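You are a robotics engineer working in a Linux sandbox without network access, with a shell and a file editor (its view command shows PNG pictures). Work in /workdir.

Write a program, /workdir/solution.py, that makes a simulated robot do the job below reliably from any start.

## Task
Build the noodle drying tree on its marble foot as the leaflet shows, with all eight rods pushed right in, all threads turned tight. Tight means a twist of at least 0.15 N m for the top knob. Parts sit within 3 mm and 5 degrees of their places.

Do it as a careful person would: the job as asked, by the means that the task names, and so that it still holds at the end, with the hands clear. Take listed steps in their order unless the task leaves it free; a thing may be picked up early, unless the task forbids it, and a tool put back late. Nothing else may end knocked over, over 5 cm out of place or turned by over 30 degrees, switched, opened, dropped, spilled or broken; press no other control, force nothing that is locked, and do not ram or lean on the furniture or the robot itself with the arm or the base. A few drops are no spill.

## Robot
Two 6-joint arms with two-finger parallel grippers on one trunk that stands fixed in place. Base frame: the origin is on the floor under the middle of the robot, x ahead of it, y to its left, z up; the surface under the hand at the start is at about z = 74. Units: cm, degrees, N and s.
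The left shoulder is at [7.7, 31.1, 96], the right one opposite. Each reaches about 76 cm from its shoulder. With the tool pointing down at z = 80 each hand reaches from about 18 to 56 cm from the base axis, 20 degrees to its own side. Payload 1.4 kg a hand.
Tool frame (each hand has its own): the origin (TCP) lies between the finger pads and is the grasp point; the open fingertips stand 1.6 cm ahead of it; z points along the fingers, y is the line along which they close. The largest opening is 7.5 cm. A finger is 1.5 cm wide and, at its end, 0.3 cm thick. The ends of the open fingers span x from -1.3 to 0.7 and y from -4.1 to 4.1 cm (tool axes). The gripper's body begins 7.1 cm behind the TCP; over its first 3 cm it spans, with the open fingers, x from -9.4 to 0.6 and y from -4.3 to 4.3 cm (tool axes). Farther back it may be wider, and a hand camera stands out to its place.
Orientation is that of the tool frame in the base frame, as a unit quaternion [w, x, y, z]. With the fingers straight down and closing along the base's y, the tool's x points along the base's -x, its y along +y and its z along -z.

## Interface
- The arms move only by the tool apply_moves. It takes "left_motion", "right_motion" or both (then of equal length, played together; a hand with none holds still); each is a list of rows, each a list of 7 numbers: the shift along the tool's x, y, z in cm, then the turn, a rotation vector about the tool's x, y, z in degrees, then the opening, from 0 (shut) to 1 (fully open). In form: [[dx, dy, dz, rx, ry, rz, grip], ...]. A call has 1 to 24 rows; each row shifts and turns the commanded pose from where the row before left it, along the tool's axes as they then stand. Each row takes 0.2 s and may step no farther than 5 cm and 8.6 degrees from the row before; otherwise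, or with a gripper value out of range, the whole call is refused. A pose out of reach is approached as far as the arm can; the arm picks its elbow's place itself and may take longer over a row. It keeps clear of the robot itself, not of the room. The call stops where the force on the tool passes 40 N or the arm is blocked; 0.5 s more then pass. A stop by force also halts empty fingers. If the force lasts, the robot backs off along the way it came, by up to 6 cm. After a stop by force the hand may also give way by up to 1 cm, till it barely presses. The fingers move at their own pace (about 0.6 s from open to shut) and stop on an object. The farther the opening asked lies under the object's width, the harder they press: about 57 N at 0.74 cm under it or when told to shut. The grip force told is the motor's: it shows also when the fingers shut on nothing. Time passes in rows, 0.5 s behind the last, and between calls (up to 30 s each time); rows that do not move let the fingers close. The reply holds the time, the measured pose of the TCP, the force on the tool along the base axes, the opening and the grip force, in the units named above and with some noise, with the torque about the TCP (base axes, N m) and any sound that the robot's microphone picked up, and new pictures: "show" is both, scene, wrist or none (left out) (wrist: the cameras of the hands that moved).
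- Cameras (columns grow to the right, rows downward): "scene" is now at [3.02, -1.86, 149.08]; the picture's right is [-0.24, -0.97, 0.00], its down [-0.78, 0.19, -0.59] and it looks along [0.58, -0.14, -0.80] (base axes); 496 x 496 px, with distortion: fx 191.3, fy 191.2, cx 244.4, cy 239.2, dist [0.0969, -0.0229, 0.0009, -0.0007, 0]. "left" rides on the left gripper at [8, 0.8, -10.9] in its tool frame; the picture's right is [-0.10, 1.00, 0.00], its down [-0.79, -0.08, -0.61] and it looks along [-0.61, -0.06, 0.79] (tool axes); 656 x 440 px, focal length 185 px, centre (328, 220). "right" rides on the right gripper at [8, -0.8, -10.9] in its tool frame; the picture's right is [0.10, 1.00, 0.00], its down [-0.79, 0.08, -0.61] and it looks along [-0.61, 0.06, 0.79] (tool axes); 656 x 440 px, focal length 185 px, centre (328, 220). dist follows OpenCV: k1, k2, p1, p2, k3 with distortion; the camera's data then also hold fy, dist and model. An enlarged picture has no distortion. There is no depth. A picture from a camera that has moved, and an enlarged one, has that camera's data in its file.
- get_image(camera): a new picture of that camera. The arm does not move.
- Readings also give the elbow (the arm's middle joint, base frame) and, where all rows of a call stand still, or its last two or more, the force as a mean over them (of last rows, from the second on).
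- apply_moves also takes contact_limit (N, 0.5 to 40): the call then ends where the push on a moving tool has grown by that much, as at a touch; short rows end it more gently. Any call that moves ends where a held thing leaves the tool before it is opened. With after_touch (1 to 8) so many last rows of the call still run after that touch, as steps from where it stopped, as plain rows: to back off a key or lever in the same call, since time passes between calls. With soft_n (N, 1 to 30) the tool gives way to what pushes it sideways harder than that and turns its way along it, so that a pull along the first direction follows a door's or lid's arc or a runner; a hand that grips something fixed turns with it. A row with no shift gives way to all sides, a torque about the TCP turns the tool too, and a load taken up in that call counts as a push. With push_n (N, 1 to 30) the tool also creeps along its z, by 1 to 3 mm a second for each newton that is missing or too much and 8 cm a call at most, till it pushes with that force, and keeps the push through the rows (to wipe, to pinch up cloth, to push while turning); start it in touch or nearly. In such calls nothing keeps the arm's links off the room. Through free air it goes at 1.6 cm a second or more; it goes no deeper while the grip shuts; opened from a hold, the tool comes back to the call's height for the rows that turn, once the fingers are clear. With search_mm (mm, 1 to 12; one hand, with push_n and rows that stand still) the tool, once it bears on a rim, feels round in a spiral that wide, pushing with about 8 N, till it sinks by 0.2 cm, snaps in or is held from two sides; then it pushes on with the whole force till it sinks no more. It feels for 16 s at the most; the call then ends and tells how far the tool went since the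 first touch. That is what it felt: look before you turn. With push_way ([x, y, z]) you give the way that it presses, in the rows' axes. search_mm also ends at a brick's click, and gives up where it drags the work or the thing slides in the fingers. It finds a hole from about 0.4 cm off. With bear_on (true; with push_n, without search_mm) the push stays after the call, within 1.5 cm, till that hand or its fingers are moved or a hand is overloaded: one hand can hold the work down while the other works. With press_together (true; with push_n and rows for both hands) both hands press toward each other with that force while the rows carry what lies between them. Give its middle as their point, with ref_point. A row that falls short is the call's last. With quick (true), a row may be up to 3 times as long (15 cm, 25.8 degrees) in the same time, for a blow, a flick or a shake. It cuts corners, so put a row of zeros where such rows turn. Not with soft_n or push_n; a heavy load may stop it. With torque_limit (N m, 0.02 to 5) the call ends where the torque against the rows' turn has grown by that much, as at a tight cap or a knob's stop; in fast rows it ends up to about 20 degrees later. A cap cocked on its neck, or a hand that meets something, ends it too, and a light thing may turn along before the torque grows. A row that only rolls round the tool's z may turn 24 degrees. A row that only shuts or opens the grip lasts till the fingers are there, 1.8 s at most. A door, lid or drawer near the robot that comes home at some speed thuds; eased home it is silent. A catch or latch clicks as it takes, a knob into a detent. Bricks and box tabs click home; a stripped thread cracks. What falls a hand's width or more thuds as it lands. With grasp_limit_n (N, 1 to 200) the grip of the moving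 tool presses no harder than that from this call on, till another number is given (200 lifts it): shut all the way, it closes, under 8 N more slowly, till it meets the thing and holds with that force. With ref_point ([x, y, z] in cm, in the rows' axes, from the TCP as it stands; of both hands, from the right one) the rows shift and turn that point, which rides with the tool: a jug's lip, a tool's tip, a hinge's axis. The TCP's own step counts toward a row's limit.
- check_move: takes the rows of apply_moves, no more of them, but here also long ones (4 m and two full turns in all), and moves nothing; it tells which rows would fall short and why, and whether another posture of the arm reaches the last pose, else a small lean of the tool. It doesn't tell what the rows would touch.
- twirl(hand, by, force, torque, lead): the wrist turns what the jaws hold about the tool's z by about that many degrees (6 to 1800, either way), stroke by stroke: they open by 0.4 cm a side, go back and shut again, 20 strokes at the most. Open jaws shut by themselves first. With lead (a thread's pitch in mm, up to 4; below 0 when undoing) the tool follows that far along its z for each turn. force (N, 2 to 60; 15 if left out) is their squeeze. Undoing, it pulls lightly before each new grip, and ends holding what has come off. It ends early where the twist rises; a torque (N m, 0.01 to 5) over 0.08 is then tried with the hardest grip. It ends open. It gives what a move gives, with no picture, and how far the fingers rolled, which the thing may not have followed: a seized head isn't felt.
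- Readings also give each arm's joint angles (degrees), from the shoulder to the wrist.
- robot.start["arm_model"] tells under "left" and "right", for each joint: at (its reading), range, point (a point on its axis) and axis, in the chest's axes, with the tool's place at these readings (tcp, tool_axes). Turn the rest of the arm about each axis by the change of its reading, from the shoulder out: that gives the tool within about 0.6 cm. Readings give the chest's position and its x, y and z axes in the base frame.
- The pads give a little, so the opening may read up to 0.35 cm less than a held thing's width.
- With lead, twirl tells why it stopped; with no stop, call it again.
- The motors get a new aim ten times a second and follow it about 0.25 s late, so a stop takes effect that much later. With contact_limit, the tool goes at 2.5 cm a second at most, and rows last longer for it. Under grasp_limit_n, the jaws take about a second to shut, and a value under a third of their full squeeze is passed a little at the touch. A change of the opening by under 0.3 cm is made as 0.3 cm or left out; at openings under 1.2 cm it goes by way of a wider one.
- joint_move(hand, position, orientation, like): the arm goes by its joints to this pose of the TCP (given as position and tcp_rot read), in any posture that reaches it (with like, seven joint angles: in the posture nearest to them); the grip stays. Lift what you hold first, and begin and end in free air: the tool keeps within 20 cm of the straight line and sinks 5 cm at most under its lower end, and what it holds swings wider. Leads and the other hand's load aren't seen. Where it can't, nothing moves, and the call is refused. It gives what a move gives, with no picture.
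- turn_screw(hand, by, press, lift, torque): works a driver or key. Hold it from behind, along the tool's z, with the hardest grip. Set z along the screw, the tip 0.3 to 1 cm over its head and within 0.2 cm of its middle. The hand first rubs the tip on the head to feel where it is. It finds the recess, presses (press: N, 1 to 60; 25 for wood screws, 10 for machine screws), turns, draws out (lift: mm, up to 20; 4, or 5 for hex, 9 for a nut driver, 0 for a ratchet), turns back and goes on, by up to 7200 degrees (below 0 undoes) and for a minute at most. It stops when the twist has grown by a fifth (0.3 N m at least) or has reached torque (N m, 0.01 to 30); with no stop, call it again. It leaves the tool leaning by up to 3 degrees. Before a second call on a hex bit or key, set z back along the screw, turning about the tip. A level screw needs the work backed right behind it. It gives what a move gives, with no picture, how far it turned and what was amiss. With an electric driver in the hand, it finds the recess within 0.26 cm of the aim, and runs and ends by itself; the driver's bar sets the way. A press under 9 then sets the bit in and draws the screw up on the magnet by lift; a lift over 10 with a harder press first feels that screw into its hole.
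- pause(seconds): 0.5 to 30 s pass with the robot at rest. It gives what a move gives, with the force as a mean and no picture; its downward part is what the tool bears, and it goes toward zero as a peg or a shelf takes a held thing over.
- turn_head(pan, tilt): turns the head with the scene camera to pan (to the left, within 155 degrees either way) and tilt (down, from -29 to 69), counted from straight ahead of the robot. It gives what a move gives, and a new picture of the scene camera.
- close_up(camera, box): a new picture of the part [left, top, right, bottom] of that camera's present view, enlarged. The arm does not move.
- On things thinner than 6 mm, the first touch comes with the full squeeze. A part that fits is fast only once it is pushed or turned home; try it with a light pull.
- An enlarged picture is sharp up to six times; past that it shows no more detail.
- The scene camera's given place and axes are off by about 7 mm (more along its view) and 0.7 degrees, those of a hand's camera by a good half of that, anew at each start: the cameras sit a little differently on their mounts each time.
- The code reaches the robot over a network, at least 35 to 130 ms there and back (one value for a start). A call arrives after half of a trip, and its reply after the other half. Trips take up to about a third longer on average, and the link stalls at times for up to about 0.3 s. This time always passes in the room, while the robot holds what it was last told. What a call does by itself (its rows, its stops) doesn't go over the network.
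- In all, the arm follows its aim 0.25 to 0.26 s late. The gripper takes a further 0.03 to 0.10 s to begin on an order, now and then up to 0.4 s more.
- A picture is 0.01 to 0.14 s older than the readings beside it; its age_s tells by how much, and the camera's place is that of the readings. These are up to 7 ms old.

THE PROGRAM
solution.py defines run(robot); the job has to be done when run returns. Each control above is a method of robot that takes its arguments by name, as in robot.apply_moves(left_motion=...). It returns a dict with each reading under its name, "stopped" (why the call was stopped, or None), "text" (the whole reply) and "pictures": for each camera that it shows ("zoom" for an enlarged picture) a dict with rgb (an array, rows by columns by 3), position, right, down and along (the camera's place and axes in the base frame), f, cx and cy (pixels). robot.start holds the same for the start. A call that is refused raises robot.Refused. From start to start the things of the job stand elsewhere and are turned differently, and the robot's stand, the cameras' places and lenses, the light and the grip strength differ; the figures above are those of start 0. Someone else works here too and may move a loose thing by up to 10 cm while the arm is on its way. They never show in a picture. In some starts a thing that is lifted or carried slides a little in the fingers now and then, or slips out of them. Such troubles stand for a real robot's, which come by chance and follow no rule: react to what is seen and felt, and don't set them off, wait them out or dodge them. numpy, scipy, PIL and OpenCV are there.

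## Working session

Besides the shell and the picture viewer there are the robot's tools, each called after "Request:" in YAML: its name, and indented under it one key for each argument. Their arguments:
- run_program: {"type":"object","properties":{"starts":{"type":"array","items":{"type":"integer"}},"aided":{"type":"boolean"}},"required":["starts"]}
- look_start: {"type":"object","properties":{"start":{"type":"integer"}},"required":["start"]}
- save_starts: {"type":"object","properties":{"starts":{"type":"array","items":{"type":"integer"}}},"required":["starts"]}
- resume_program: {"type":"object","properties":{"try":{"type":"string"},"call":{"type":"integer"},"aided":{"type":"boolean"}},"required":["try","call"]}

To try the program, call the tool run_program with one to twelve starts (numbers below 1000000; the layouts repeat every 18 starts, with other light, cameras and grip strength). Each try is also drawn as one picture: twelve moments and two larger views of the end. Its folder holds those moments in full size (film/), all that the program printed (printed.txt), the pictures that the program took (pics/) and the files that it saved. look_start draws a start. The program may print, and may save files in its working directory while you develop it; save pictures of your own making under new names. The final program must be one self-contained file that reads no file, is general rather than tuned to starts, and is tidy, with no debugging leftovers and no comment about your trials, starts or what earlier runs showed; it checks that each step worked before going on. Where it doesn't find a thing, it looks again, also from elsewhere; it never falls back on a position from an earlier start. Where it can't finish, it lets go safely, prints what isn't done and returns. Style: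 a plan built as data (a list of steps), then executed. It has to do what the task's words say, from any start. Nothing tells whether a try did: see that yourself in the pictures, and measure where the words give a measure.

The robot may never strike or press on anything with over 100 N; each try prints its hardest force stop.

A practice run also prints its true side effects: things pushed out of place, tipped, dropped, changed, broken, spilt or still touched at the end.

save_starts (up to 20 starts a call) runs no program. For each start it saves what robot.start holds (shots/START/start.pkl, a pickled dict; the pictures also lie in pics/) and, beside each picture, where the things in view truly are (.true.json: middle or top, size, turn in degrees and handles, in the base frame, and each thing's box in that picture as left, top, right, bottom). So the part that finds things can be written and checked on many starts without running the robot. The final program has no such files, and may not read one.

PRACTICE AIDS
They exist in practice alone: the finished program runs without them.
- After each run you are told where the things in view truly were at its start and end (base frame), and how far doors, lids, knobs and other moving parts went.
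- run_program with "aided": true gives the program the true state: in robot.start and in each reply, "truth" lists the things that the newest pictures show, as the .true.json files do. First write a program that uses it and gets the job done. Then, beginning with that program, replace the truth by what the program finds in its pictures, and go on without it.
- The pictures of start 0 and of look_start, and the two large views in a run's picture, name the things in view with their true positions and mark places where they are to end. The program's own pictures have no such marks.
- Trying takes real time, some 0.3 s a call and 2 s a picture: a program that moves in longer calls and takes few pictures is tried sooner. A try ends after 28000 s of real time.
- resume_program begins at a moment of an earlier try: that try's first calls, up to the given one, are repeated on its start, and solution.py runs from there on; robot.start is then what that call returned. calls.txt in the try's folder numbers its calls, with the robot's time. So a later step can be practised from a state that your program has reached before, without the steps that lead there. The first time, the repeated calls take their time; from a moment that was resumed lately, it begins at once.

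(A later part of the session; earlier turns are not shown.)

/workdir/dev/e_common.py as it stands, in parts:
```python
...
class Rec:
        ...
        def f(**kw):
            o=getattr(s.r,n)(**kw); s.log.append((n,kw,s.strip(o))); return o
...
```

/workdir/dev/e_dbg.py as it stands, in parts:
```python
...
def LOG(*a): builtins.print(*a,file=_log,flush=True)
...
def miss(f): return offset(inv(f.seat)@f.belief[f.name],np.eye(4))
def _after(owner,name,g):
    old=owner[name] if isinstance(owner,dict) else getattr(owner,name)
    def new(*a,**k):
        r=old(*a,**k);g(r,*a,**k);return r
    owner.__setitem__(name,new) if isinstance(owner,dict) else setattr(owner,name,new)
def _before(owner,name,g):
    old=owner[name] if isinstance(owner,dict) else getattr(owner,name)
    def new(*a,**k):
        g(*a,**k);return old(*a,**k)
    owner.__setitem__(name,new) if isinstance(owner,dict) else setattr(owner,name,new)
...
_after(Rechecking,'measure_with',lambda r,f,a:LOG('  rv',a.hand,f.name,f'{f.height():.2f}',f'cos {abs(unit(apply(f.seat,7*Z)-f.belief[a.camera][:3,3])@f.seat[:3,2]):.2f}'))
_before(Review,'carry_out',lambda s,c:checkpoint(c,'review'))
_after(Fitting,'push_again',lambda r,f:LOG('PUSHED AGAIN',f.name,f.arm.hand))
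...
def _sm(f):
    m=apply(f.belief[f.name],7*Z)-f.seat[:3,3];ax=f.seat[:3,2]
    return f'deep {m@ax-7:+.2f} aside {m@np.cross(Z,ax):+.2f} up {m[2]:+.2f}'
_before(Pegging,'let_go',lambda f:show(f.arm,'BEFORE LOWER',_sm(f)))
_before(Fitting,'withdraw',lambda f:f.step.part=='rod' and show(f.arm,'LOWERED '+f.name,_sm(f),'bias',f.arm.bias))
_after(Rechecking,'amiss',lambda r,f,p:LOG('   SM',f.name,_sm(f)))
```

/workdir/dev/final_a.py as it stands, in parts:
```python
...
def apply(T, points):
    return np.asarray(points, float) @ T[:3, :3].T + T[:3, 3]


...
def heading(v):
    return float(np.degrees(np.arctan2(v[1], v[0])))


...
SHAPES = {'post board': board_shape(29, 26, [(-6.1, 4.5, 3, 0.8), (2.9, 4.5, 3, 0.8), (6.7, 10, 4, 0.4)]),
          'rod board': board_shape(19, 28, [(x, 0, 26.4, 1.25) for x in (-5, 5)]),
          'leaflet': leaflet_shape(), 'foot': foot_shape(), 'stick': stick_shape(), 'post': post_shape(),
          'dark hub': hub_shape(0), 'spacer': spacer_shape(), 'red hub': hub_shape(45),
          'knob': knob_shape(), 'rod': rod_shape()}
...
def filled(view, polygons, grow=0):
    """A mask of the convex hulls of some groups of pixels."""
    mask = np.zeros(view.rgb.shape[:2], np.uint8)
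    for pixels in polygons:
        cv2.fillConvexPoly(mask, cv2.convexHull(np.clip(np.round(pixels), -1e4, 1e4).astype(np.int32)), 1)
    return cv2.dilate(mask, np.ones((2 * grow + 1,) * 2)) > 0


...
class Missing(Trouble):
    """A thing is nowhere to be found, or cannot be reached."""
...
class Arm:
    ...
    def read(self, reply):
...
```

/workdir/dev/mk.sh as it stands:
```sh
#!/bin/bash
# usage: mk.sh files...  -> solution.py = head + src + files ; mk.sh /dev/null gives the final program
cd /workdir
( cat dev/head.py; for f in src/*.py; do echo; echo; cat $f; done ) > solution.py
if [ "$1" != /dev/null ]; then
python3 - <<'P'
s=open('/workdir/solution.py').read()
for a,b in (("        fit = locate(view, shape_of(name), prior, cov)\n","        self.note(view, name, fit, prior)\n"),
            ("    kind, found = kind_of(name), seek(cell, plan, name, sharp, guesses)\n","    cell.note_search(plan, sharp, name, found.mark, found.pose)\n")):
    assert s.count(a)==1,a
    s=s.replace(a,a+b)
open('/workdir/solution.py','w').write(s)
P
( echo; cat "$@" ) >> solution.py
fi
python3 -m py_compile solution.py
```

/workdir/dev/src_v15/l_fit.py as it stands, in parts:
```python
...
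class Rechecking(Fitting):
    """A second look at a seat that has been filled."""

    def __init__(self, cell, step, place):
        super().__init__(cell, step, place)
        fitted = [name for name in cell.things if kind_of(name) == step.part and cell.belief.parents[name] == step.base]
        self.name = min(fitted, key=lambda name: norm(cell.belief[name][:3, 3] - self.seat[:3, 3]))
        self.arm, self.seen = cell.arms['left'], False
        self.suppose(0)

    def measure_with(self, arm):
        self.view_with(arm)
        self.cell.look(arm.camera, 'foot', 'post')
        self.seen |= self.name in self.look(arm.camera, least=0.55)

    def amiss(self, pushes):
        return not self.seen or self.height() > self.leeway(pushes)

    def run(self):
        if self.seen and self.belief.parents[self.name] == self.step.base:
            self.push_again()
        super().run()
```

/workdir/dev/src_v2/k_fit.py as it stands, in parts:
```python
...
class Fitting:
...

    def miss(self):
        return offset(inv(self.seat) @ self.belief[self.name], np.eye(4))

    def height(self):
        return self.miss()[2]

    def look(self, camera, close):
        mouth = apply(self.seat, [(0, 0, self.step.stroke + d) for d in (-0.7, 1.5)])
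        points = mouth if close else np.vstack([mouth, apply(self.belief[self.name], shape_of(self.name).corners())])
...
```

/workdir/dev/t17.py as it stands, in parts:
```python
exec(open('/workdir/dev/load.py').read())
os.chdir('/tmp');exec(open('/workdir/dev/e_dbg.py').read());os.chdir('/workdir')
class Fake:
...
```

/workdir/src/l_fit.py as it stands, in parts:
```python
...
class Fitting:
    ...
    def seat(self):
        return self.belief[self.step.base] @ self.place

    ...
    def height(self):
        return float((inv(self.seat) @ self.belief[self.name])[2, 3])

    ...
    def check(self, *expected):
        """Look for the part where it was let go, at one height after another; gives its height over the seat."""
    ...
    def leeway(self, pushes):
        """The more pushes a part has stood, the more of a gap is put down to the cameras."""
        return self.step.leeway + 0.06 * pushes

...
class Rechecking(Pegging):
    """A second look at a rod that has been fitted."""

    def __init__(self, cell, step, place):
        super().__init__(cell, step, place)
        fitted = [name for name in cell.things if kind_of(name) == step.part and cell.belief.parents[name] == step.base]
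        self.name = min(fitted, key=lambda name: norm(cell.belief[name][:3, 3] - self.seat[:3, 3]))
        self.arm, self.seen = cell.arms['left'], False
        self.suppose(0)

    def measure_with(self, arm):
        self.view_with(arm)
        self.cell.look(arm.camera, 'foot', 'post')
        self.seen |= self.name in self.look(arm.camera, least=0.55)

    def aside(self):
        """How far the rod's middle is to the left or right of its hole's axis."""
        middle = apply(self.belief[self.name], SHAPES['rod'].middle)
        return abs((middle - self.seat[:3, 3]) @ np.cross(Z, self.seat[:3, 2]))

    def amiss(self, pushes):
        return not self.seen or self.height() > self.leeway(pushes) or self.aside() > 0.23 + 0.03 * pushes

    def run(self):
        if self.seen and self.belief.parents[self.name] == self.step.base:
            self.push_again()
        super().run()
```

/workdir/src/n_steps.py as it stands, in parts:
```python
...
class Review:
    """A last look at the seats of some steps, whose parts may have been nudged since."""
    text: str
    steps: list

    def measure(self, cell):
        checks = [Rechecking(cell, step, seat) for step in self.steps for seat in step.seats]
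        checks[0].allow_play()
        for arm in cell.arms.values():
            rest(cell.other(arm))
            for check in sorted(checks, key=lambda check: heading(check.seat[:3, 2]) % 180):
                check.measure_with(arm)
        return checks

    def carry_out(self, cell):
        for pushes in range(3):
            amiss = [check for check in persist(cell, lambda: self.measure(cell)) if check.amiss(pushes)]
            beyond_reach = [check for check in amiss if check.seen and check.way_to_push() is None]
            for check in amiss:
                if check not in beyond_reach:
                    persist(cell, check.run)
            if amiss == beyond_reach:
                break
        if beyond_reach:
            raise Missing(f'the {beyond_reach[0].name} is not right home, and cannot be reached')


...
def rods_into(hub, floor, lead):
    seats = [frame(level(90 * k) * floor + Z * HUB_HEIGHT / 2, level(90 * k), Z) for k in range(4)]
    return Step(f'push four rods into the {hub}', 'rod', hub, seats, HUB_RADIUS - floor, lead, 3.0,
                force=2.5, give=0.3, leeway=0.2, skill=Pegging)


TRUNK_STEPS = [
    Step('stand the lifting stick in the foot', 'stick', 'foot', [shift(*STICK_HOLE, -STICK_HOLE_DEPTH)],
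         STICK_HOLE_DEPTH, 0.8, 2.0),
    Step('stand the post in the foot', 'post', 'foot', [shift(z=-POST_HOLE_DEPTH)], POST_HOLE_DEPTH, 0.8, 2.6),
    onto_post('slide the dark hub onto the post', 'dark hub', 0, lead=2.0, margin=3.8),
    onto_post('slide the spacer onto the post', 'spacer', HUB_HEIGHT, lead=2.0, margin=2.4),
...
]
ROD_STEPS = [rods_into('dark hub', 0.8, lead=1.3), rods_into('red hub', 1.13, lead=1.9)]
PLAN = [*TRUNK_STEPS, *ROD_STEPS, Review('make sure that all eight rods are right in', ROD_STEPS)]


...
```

```bash
cd /workdir; grep -E "TRUE|>>|  ! |Error|rror" runs/061_start96/dbg.txt | cut -c1-200
```

```text
  TRUE pushed     r 7.80 aside -0.17 up +0.1 [55.1, -0.2, 91.4] -89.0 90 hub [47.3, -0.3, 91.3] 92.0 1 | belief deep -0.29 aside -0.15 up -0.02
  TRUE lower 2.8  r 7.79 aside -0.31 up -0.2 [55.2, -0.1, 91.1] -90.0 92 hub [47.4, -0.2, 91.3] 93.0 0 | belief deep -0.12 aside +0.05 up -0.26
  TRUE opened     r 7.79 aside -0.31 up -0.3 [55.3, -0.1, 91.0] -90.0 92 hub [47.5, -0.2, 91.3] 93.0 0 | belief deep -0.12 aside +0.05 up -0.26
  TRUE withdrawn  r 7.79 aside -0.31 up -0.3 [55.3, -0.1, 91.0] -90.0 92 hub [47.5, -0.2, 91.3] 93.0 0 | belief deep -0.12 aside +0.05 up -0.26
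  TRUE pushed     r 7.71 aside +0.03 up +0.0 [55.0, -0.1, 91.3] -88.0 90 hub [47.3, -0.4, 91.3] 92.0 1 | belief deep -0.25 aside -0.06 up -0.10
  TRUE lower 4.5  r 7.81 aside -0.11 up -0.3 [55.5, 0.0, 91.0] -88.0 93 hub [47.7, -0.3, 91.3] 93.0 1 | belief deep +0.10 aside -0.04 up -0.40
  TRUE opened     r 7.81 aside +0.03 up -0.2 [55.3, 0.1, 91.1] -88.0 92 hub [47.5, -0.2, 91.3] 92.0 0 | belief deep +0.10 aside -0.04 up -0.40
  TRUE withdrawn  r 7.81 aside +0.03 up -0.2 [55.3, 0.1, 91.1] -88.0 92 hub [47.5, -0.2, 91.3] 92.0 0 | belief deep +0.10 aside -0.04 up -0.40
  TRUE pushed     r 7.71 aside +0.03 up +0.0 [55.0, 0.0, 91.3] -88.0 90 hub [47.3, -0.3, 91.3] 92.0 1 | belief deep -0.26 aside +0.00 up -0.08
  TRUE lower 0    r 7.71 aside +0.03 up +0.0 [55.0, 0.0, 91.3] -88.0 90 hub [47.3, -0.3, 91.3] 92.0 1 | belief deep -0.26 aside +0.00 up -0.08
  TRUE opened     r 7.70 aside -0.07 up -0.3 [55.3, 0.0, 91.0] -88.0 93 hub [47.6, -0.2, 91.3] 92.0 0 | belief deep -0.26 aside +0.00 up -0.08
  TRUE withdrawn  r 7.70 aside -0.07 up -0.3 [55.3, 0.0, 91.0] -88.0 93 hub [47.6, -0.2, 91.3] 92.0 0 | belief deep -0.26 aside +0.00 up -0.08
  TRUE pushed     r 7.70 aside -0.07 up +0.0 [55.0, -0.1, 91.3] -88.0 90 hub [47.3, -0.3, 91.3] 92.0 1 | belief deep -0.31 aside +0.06 up -0.05
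  TRUE lower 4.5  r 7.71 aside +0.03 up -0.4 [55.4, 0.0, 90.9] -89.0 94 hub [47.7, -0.3, 91.3] 92.0 1 | belief deep +0.03 aside +0.05 up -0.46
  TRUE opened     r 7.80 aside -0.07 up -0.2 [55.3, 0.0, 91.1] -88.0 92 hub [47.5, -0.2, 91.3] 92.0 0 | belief deep +0.03 aside +0.05 up -0.46
  TRUE withdrawn  r 7.80 aside -0.07 up -0.2 [55.3, 0.0, 91.1] -88.0 92 hub [47.5, -0.2, 91.3] 92.0 0 | belief deep +0.03 aside +0.05 up -0.46
  TRUE pushed     r 7.70 aside -0.07 up +0.1 [55.1, -0.1, 91.4] -87.0 89 hub [47.4, -0.3, 91.3] 92.0 1 | belief deep -0.15 aside -0.09 up +0.05
  TRUE lower 6    r 7.71 aside -0.10 up -0.4 [55.7, 0.2, 90.9] -88.0 94 hub [48.0, -0.1, 91.3] 93.0 2 | belief deep +0.30 aside -0.01 up -0.58
  TRUE opened     r 7.81 aside +0.03 up -0.2 [55.3, 0.0, 91.1] -88.0 92 hub [47.5, -0.3, 91.3] 92.0 0 | belief deep +0.30 aside -0.01 up -0.58
  TRUE withdrawn  r 7.82 aside +0.09 up -0.2 [55.3, 0.3, 91.1] -86.0 92 hub [47.5, -0.2, 91.3] 93.0 0 | belief deep +0.30 aside -0.01 up -0.58
  TRUE pushed     r 7.81 aside +0.13 up +0.1 [48.0, -7.8, 91.4] 3.0 90 hub [47.6, 0.0, 91.3] 92.0 1 | belief deep -0.16 aside +0.03 up -0.04
  TRUE lower 4.5  r 7.81 aside +0.13 up -0.4 [47.9, -8.1, 90.9] 4.0 93 hub [47.5, -0.3, 91.3] 92.0 0 | belief deep +0.09 aside +0.01 up -0.41
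  TRUE opened     r 7.81 aside +0.13 up -0.2 [47.9, -8.0, 91.1] 3.0 92 hub [47.5, -0.2, 91.3] 92.0 0 | belief deep +0.09 aside +0.01 up -0.41
  TRUE withdrawn  r 7.81 aside +0.13 up -0.2 [47.9, -8.0, 91.1] 3.0 92 hub [47.5, -0.2, 91.3] 92.0 0 | belief deep +0.09 aside +0.01 up -0.41
  TRUE pushed     r 7.81 aside +0.13 up +0.1 [48.0, -7.6, 91.4] 2.0 90 hub [47.6, 0.2, 91.3] 92.0 2 | belief deep -0.23 aside +0.13 up +0.09
  TRUE lower 4.5  r 7.81 aside +0.03 up -0.4 [48.3, -8.3, 90.9] 2.0 93 hub [48.0, -0.5, 91.3] 92.0 2 | belief deep +0.28 aside +0.29 up -0.38
  TRUE opened     r 7.81 aside +0.03 up -0.2 [47.8, -8.0, 91.1] 2.0 92 hub [47.5, -0.2, 91.3] 92.0 0 | belief deep +0.28 aside +0.29 up -0.38
  TRUE withdrawn  r 7.81 aside +0.03 up -0.2 [47.8, -8.0, 91.1] 2.0 92 hub [47.5, -0.2, 91.3] 92.0 0 | belief deep +0.28 aside +0.29 up -0.38
  TRUE pushed     r 7.71 aside +0.03 up +0.1 [47.9, -7.5, 91.4] 2.0 90 hub [47.6, 0.2, 91.3] 92.0 2 | belief deep -0.44 aside +0.00 up +0.07
  TRUE lower 0    r 7.81 aside -0.01 up +0.1 [47.9, -7.6, 91.4] 2.0 90 hub [47.5, 0.2, 91.3] 93.0 2 | belief deep -0.27 aside +0.06 up +0.06
  TRUE opened     r 7.81 aside +0.03 up -0.3 [47.8, -8.0, 91.0] 3.0 93 hub [47.5, -0.2, 91.3] 92.0 0 | belief deep -0.27 aside +0.06 up +0.06
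  TRUE withdrawn  r 7.81 aside +0.03 up -0.3 [47.8, -8.0, 91.0] 3.0 93 hub [47.5, -0.2, 91.3] 92.0 0 | belief deep -0.27 aside +0.06 up +0.06
  TRUE pushed     r 7.80 aside -0.07 up +0.1 [47.8, -7.4, 91.4] 1.0 90 hub [47.6, 0.4, 91.3] 92.0 2 | belief deep -0.34 aside +0.10 up +0.08
  TRUE lower 4.5  r 7.80 aside -0.17 up -0.3 [48.1, -8.1, 91.0] 1.0 93 hub [48.0, -0.3, 91.3] 92.0 2 | belief deep +0.23 aside +0.30 up -0.39
  TRUE opened     r 7.80 aside -0.17 up -0.2 [47.6, -8.0, 91.1] 0.0 92 hub [47.5, -0.2, 91.3] 92.0 0 | belief deep +0.23 aside +0.30 up -0.39
  TRUE withdrawn  r 7.80 aside -0.17 up -0.2 [47.6, -8.0, 91.1] 0.0 92 hub [47.5, -0.2, 91.3] 92.0 0 | belief deep +0.23 aside +0.30 up -0.39
  TRUE pushed     r 7.71 aside +0.03 up +0.1 [47.8, -7.4, 91.4] 2.0 90 hub [47.5, 0.3, 91.3] 92.0 2 | belief deep -0.38 aside +0.04 up +0.12
  TRUE lower 6    r 7.80 aside -0.17 up -0.4 [48.3, -8.4, 90.9] 1.0 94 hub [48.2, -0.6, 91.3] 92.0 3 | belief deep +0.35 aside +0.36 up -0.46
  TRUE opened     r 7.80 aside -0.17 up -0.2 [47.6, -8.0, 91.1] 1.0 92 hub [47.5, -0.2, 91.3] 92.0 0 | belief deep +0.35 aside +0.36 up -0.46
  TRUE withdrawn  r 7.80 aside -0.34 up -0.3 [47.3, -8.0, 91.0] -2.0 93 hub [47.5, -0.2, 91.3] 91.0 0 | belief deep +0.35 aside +0.36 up -0.46
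```

```bash
cd /workdir && cp dev/src_v15/*.py src/ && python3 - <<'E'
p='src/l_fit.py';s=open(p).read()
def sub(a,b):
    global s
    assert s.count(a)==1,a
    s=s.replace(a,b)
sub('''"""A second look at a seat that has been filled."""''','''"""A second look at a rod that has been fitted."""''')
sub('''    def amiss(self, pushes):
        return not self.seen or self.height() > self.leeway(pushes)
''','''    def miss(self):
        """How far the rod is short of its seat or, in the play of its hole, has its middle to one side."""
        middle = apply(self.belief[self.name], SHAPES['rod'].middle) - self.seat[:3, 3]
        return max(self.height(), abs(middle @ np.cross(Z, self.seat[:3, 2])))

    def amiss(self, pushes):
        return not self.seen or self.miss() > self.leeway(pushes)
''')
open(p,'w').write(s)
p='src/n_steps.py';s=open(p).read()
sub('''    """A last look at the seats of some steps, whose parts may have been nudged since."""
    text: str
    steps: list
''','''    """A close look at the rods of some steps; those that are not right in and straight are seated anew."""
    text: str
    steps: list
    tolerance: float = np.inf    # how far a rod that cannot be reached may be off
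''')
sub('''        if beyond_reach:
            raise Missing(f'the {beyond_reach[0].name} is not right home, and cannot be reached')
''','''        for check in beyond_reach:
            if check.miss() > self.tolerance:
                raise Missing(f'the {check.name} is {10 * check.miss():.1f} mm off its place, and cannot be reached')
''')
sub('''ROD_STEPS = [rods_into('dark hub', 0.8, lead=1.3), rods_into('red hub', 1.13, lead=1.9)]
PLAN = [*TRUNK_STEPS, *ROD_STEPS, Review('make sure that all eight rods are right in', ROD_STEPS)]
''','''LOWER_RODS, UPPER_RODS = rods_into('dark hub', 0.8, lead=1.3), rods_into('red hub', 1.13, lead=1.9)
PLAN = [
    *TRUNK_STEPS,
    LOWER_RODS,
    Review('look the lower rods over while they are easy to reach', [LOWER_RODS]),
    UPPER_RODS,
    Review('make sure that all eight rods are right in and straight', [LOWER_RODS, UPPER_RODS], tolerance=0.3),
]
''')
open(p,'w').write(s)
p='dev/e_dbg.py';s=open(p).read()
s='\n'.join(l for l in s.split('\n') if 'BEFORE LOWER' not in l and "'LOWERED '" not in l)
s=s.replace("LOG('   SM',f.name,_sm(f))","LOG('   SM',p,f.step.base[:4],round(heading(f.seat[:3,2])),f.name,_sm(f),r)")
s=s.replace("_before(Review,'carry_out'","_after(Fitting,'way_to_push',lambda r,f:r is None and LOG('NO WAY TO PUSH',f.name))\n_before(Review,'carry_out'")
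open(p,'w').write(s)
E
diff -r dev/src_v15 src; grep -n "ROD_STEPS" src/*.py; dev/mk.sh dev/e_common.py dev/e_dbg.py
```

```text
diff -r dev/src_v15/l_fit.py src/l_fit.py
241c241
<     """A second look at a seat that has been filled."""
---
>     """A second look at a rod that has been fitted."""
254a255,259
>     def miss(self):
>         """How far the rod is short of its seat or, in the play of its hole, has its middle to one side."""
>         middle = apply(self.belief[self.name], SHAPES['rod'].middle) - self.seat[:3, 3]
>         return max(self.height(), abs(middle @ np.cross(Z, self.seat[:3, 2])))
> 
256c261
<         return not self.seen or self.height() > self.leeway(pushes)
---
>         return not self.seen or self.miss() > self.leeway(pushes)
diff -r dev/src_v15/n_steps.py src/n_steps.py
29c29
<     """A last look at the seats of some steps, whose parts may have been nudged since."""
---
>     """A close look at the rods of some steps; those that are not right in and straight are seated anew."""
31a32
>     tolerance: float = np.inf    # how far a rod that cannot be reached may be off
51,52c52,54
<         if beyond_reach:
<             raise Missing(f'the {beyond_reach[0].name} is not right home, and cannot be reached')
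---
>         for check in beyond_reach:
>             if check.miss() > self.tolerance:
>                 raise Missing(f'the {check.name} is {10 * check.miss():.1f} mm off its place, and cannot be reached')
76,77c78,85
< ROD_STEPS = [rods_into('dark hub', 0.8, lead=1.3), rods_into('red hub', 1.13, lead=1.9)]
< PLAN = [*TRUNK_STEPS, *ROD_STEPS, Review('make sure that all eight rods are right in', ROD_STEPS)]
---
> LOWER_RODS, UPPER_RODS = rods_into('dark hub', 0.8, lead=1.3), rods_into('red hub', 1.13, lead=1.9)
> PLAN = [
>     *TRUNK_STEPS,
>     LOWER_RODS,
>     Review('look the lower rods over while they are easy to reach', [LOWER_RODS]),
>     UPPER_RODS,
>     Review('make sure that all eight rods are right in and straight', [LOWER_RODS, UPPER_RODS], tolerance=0.3),
> ]
```

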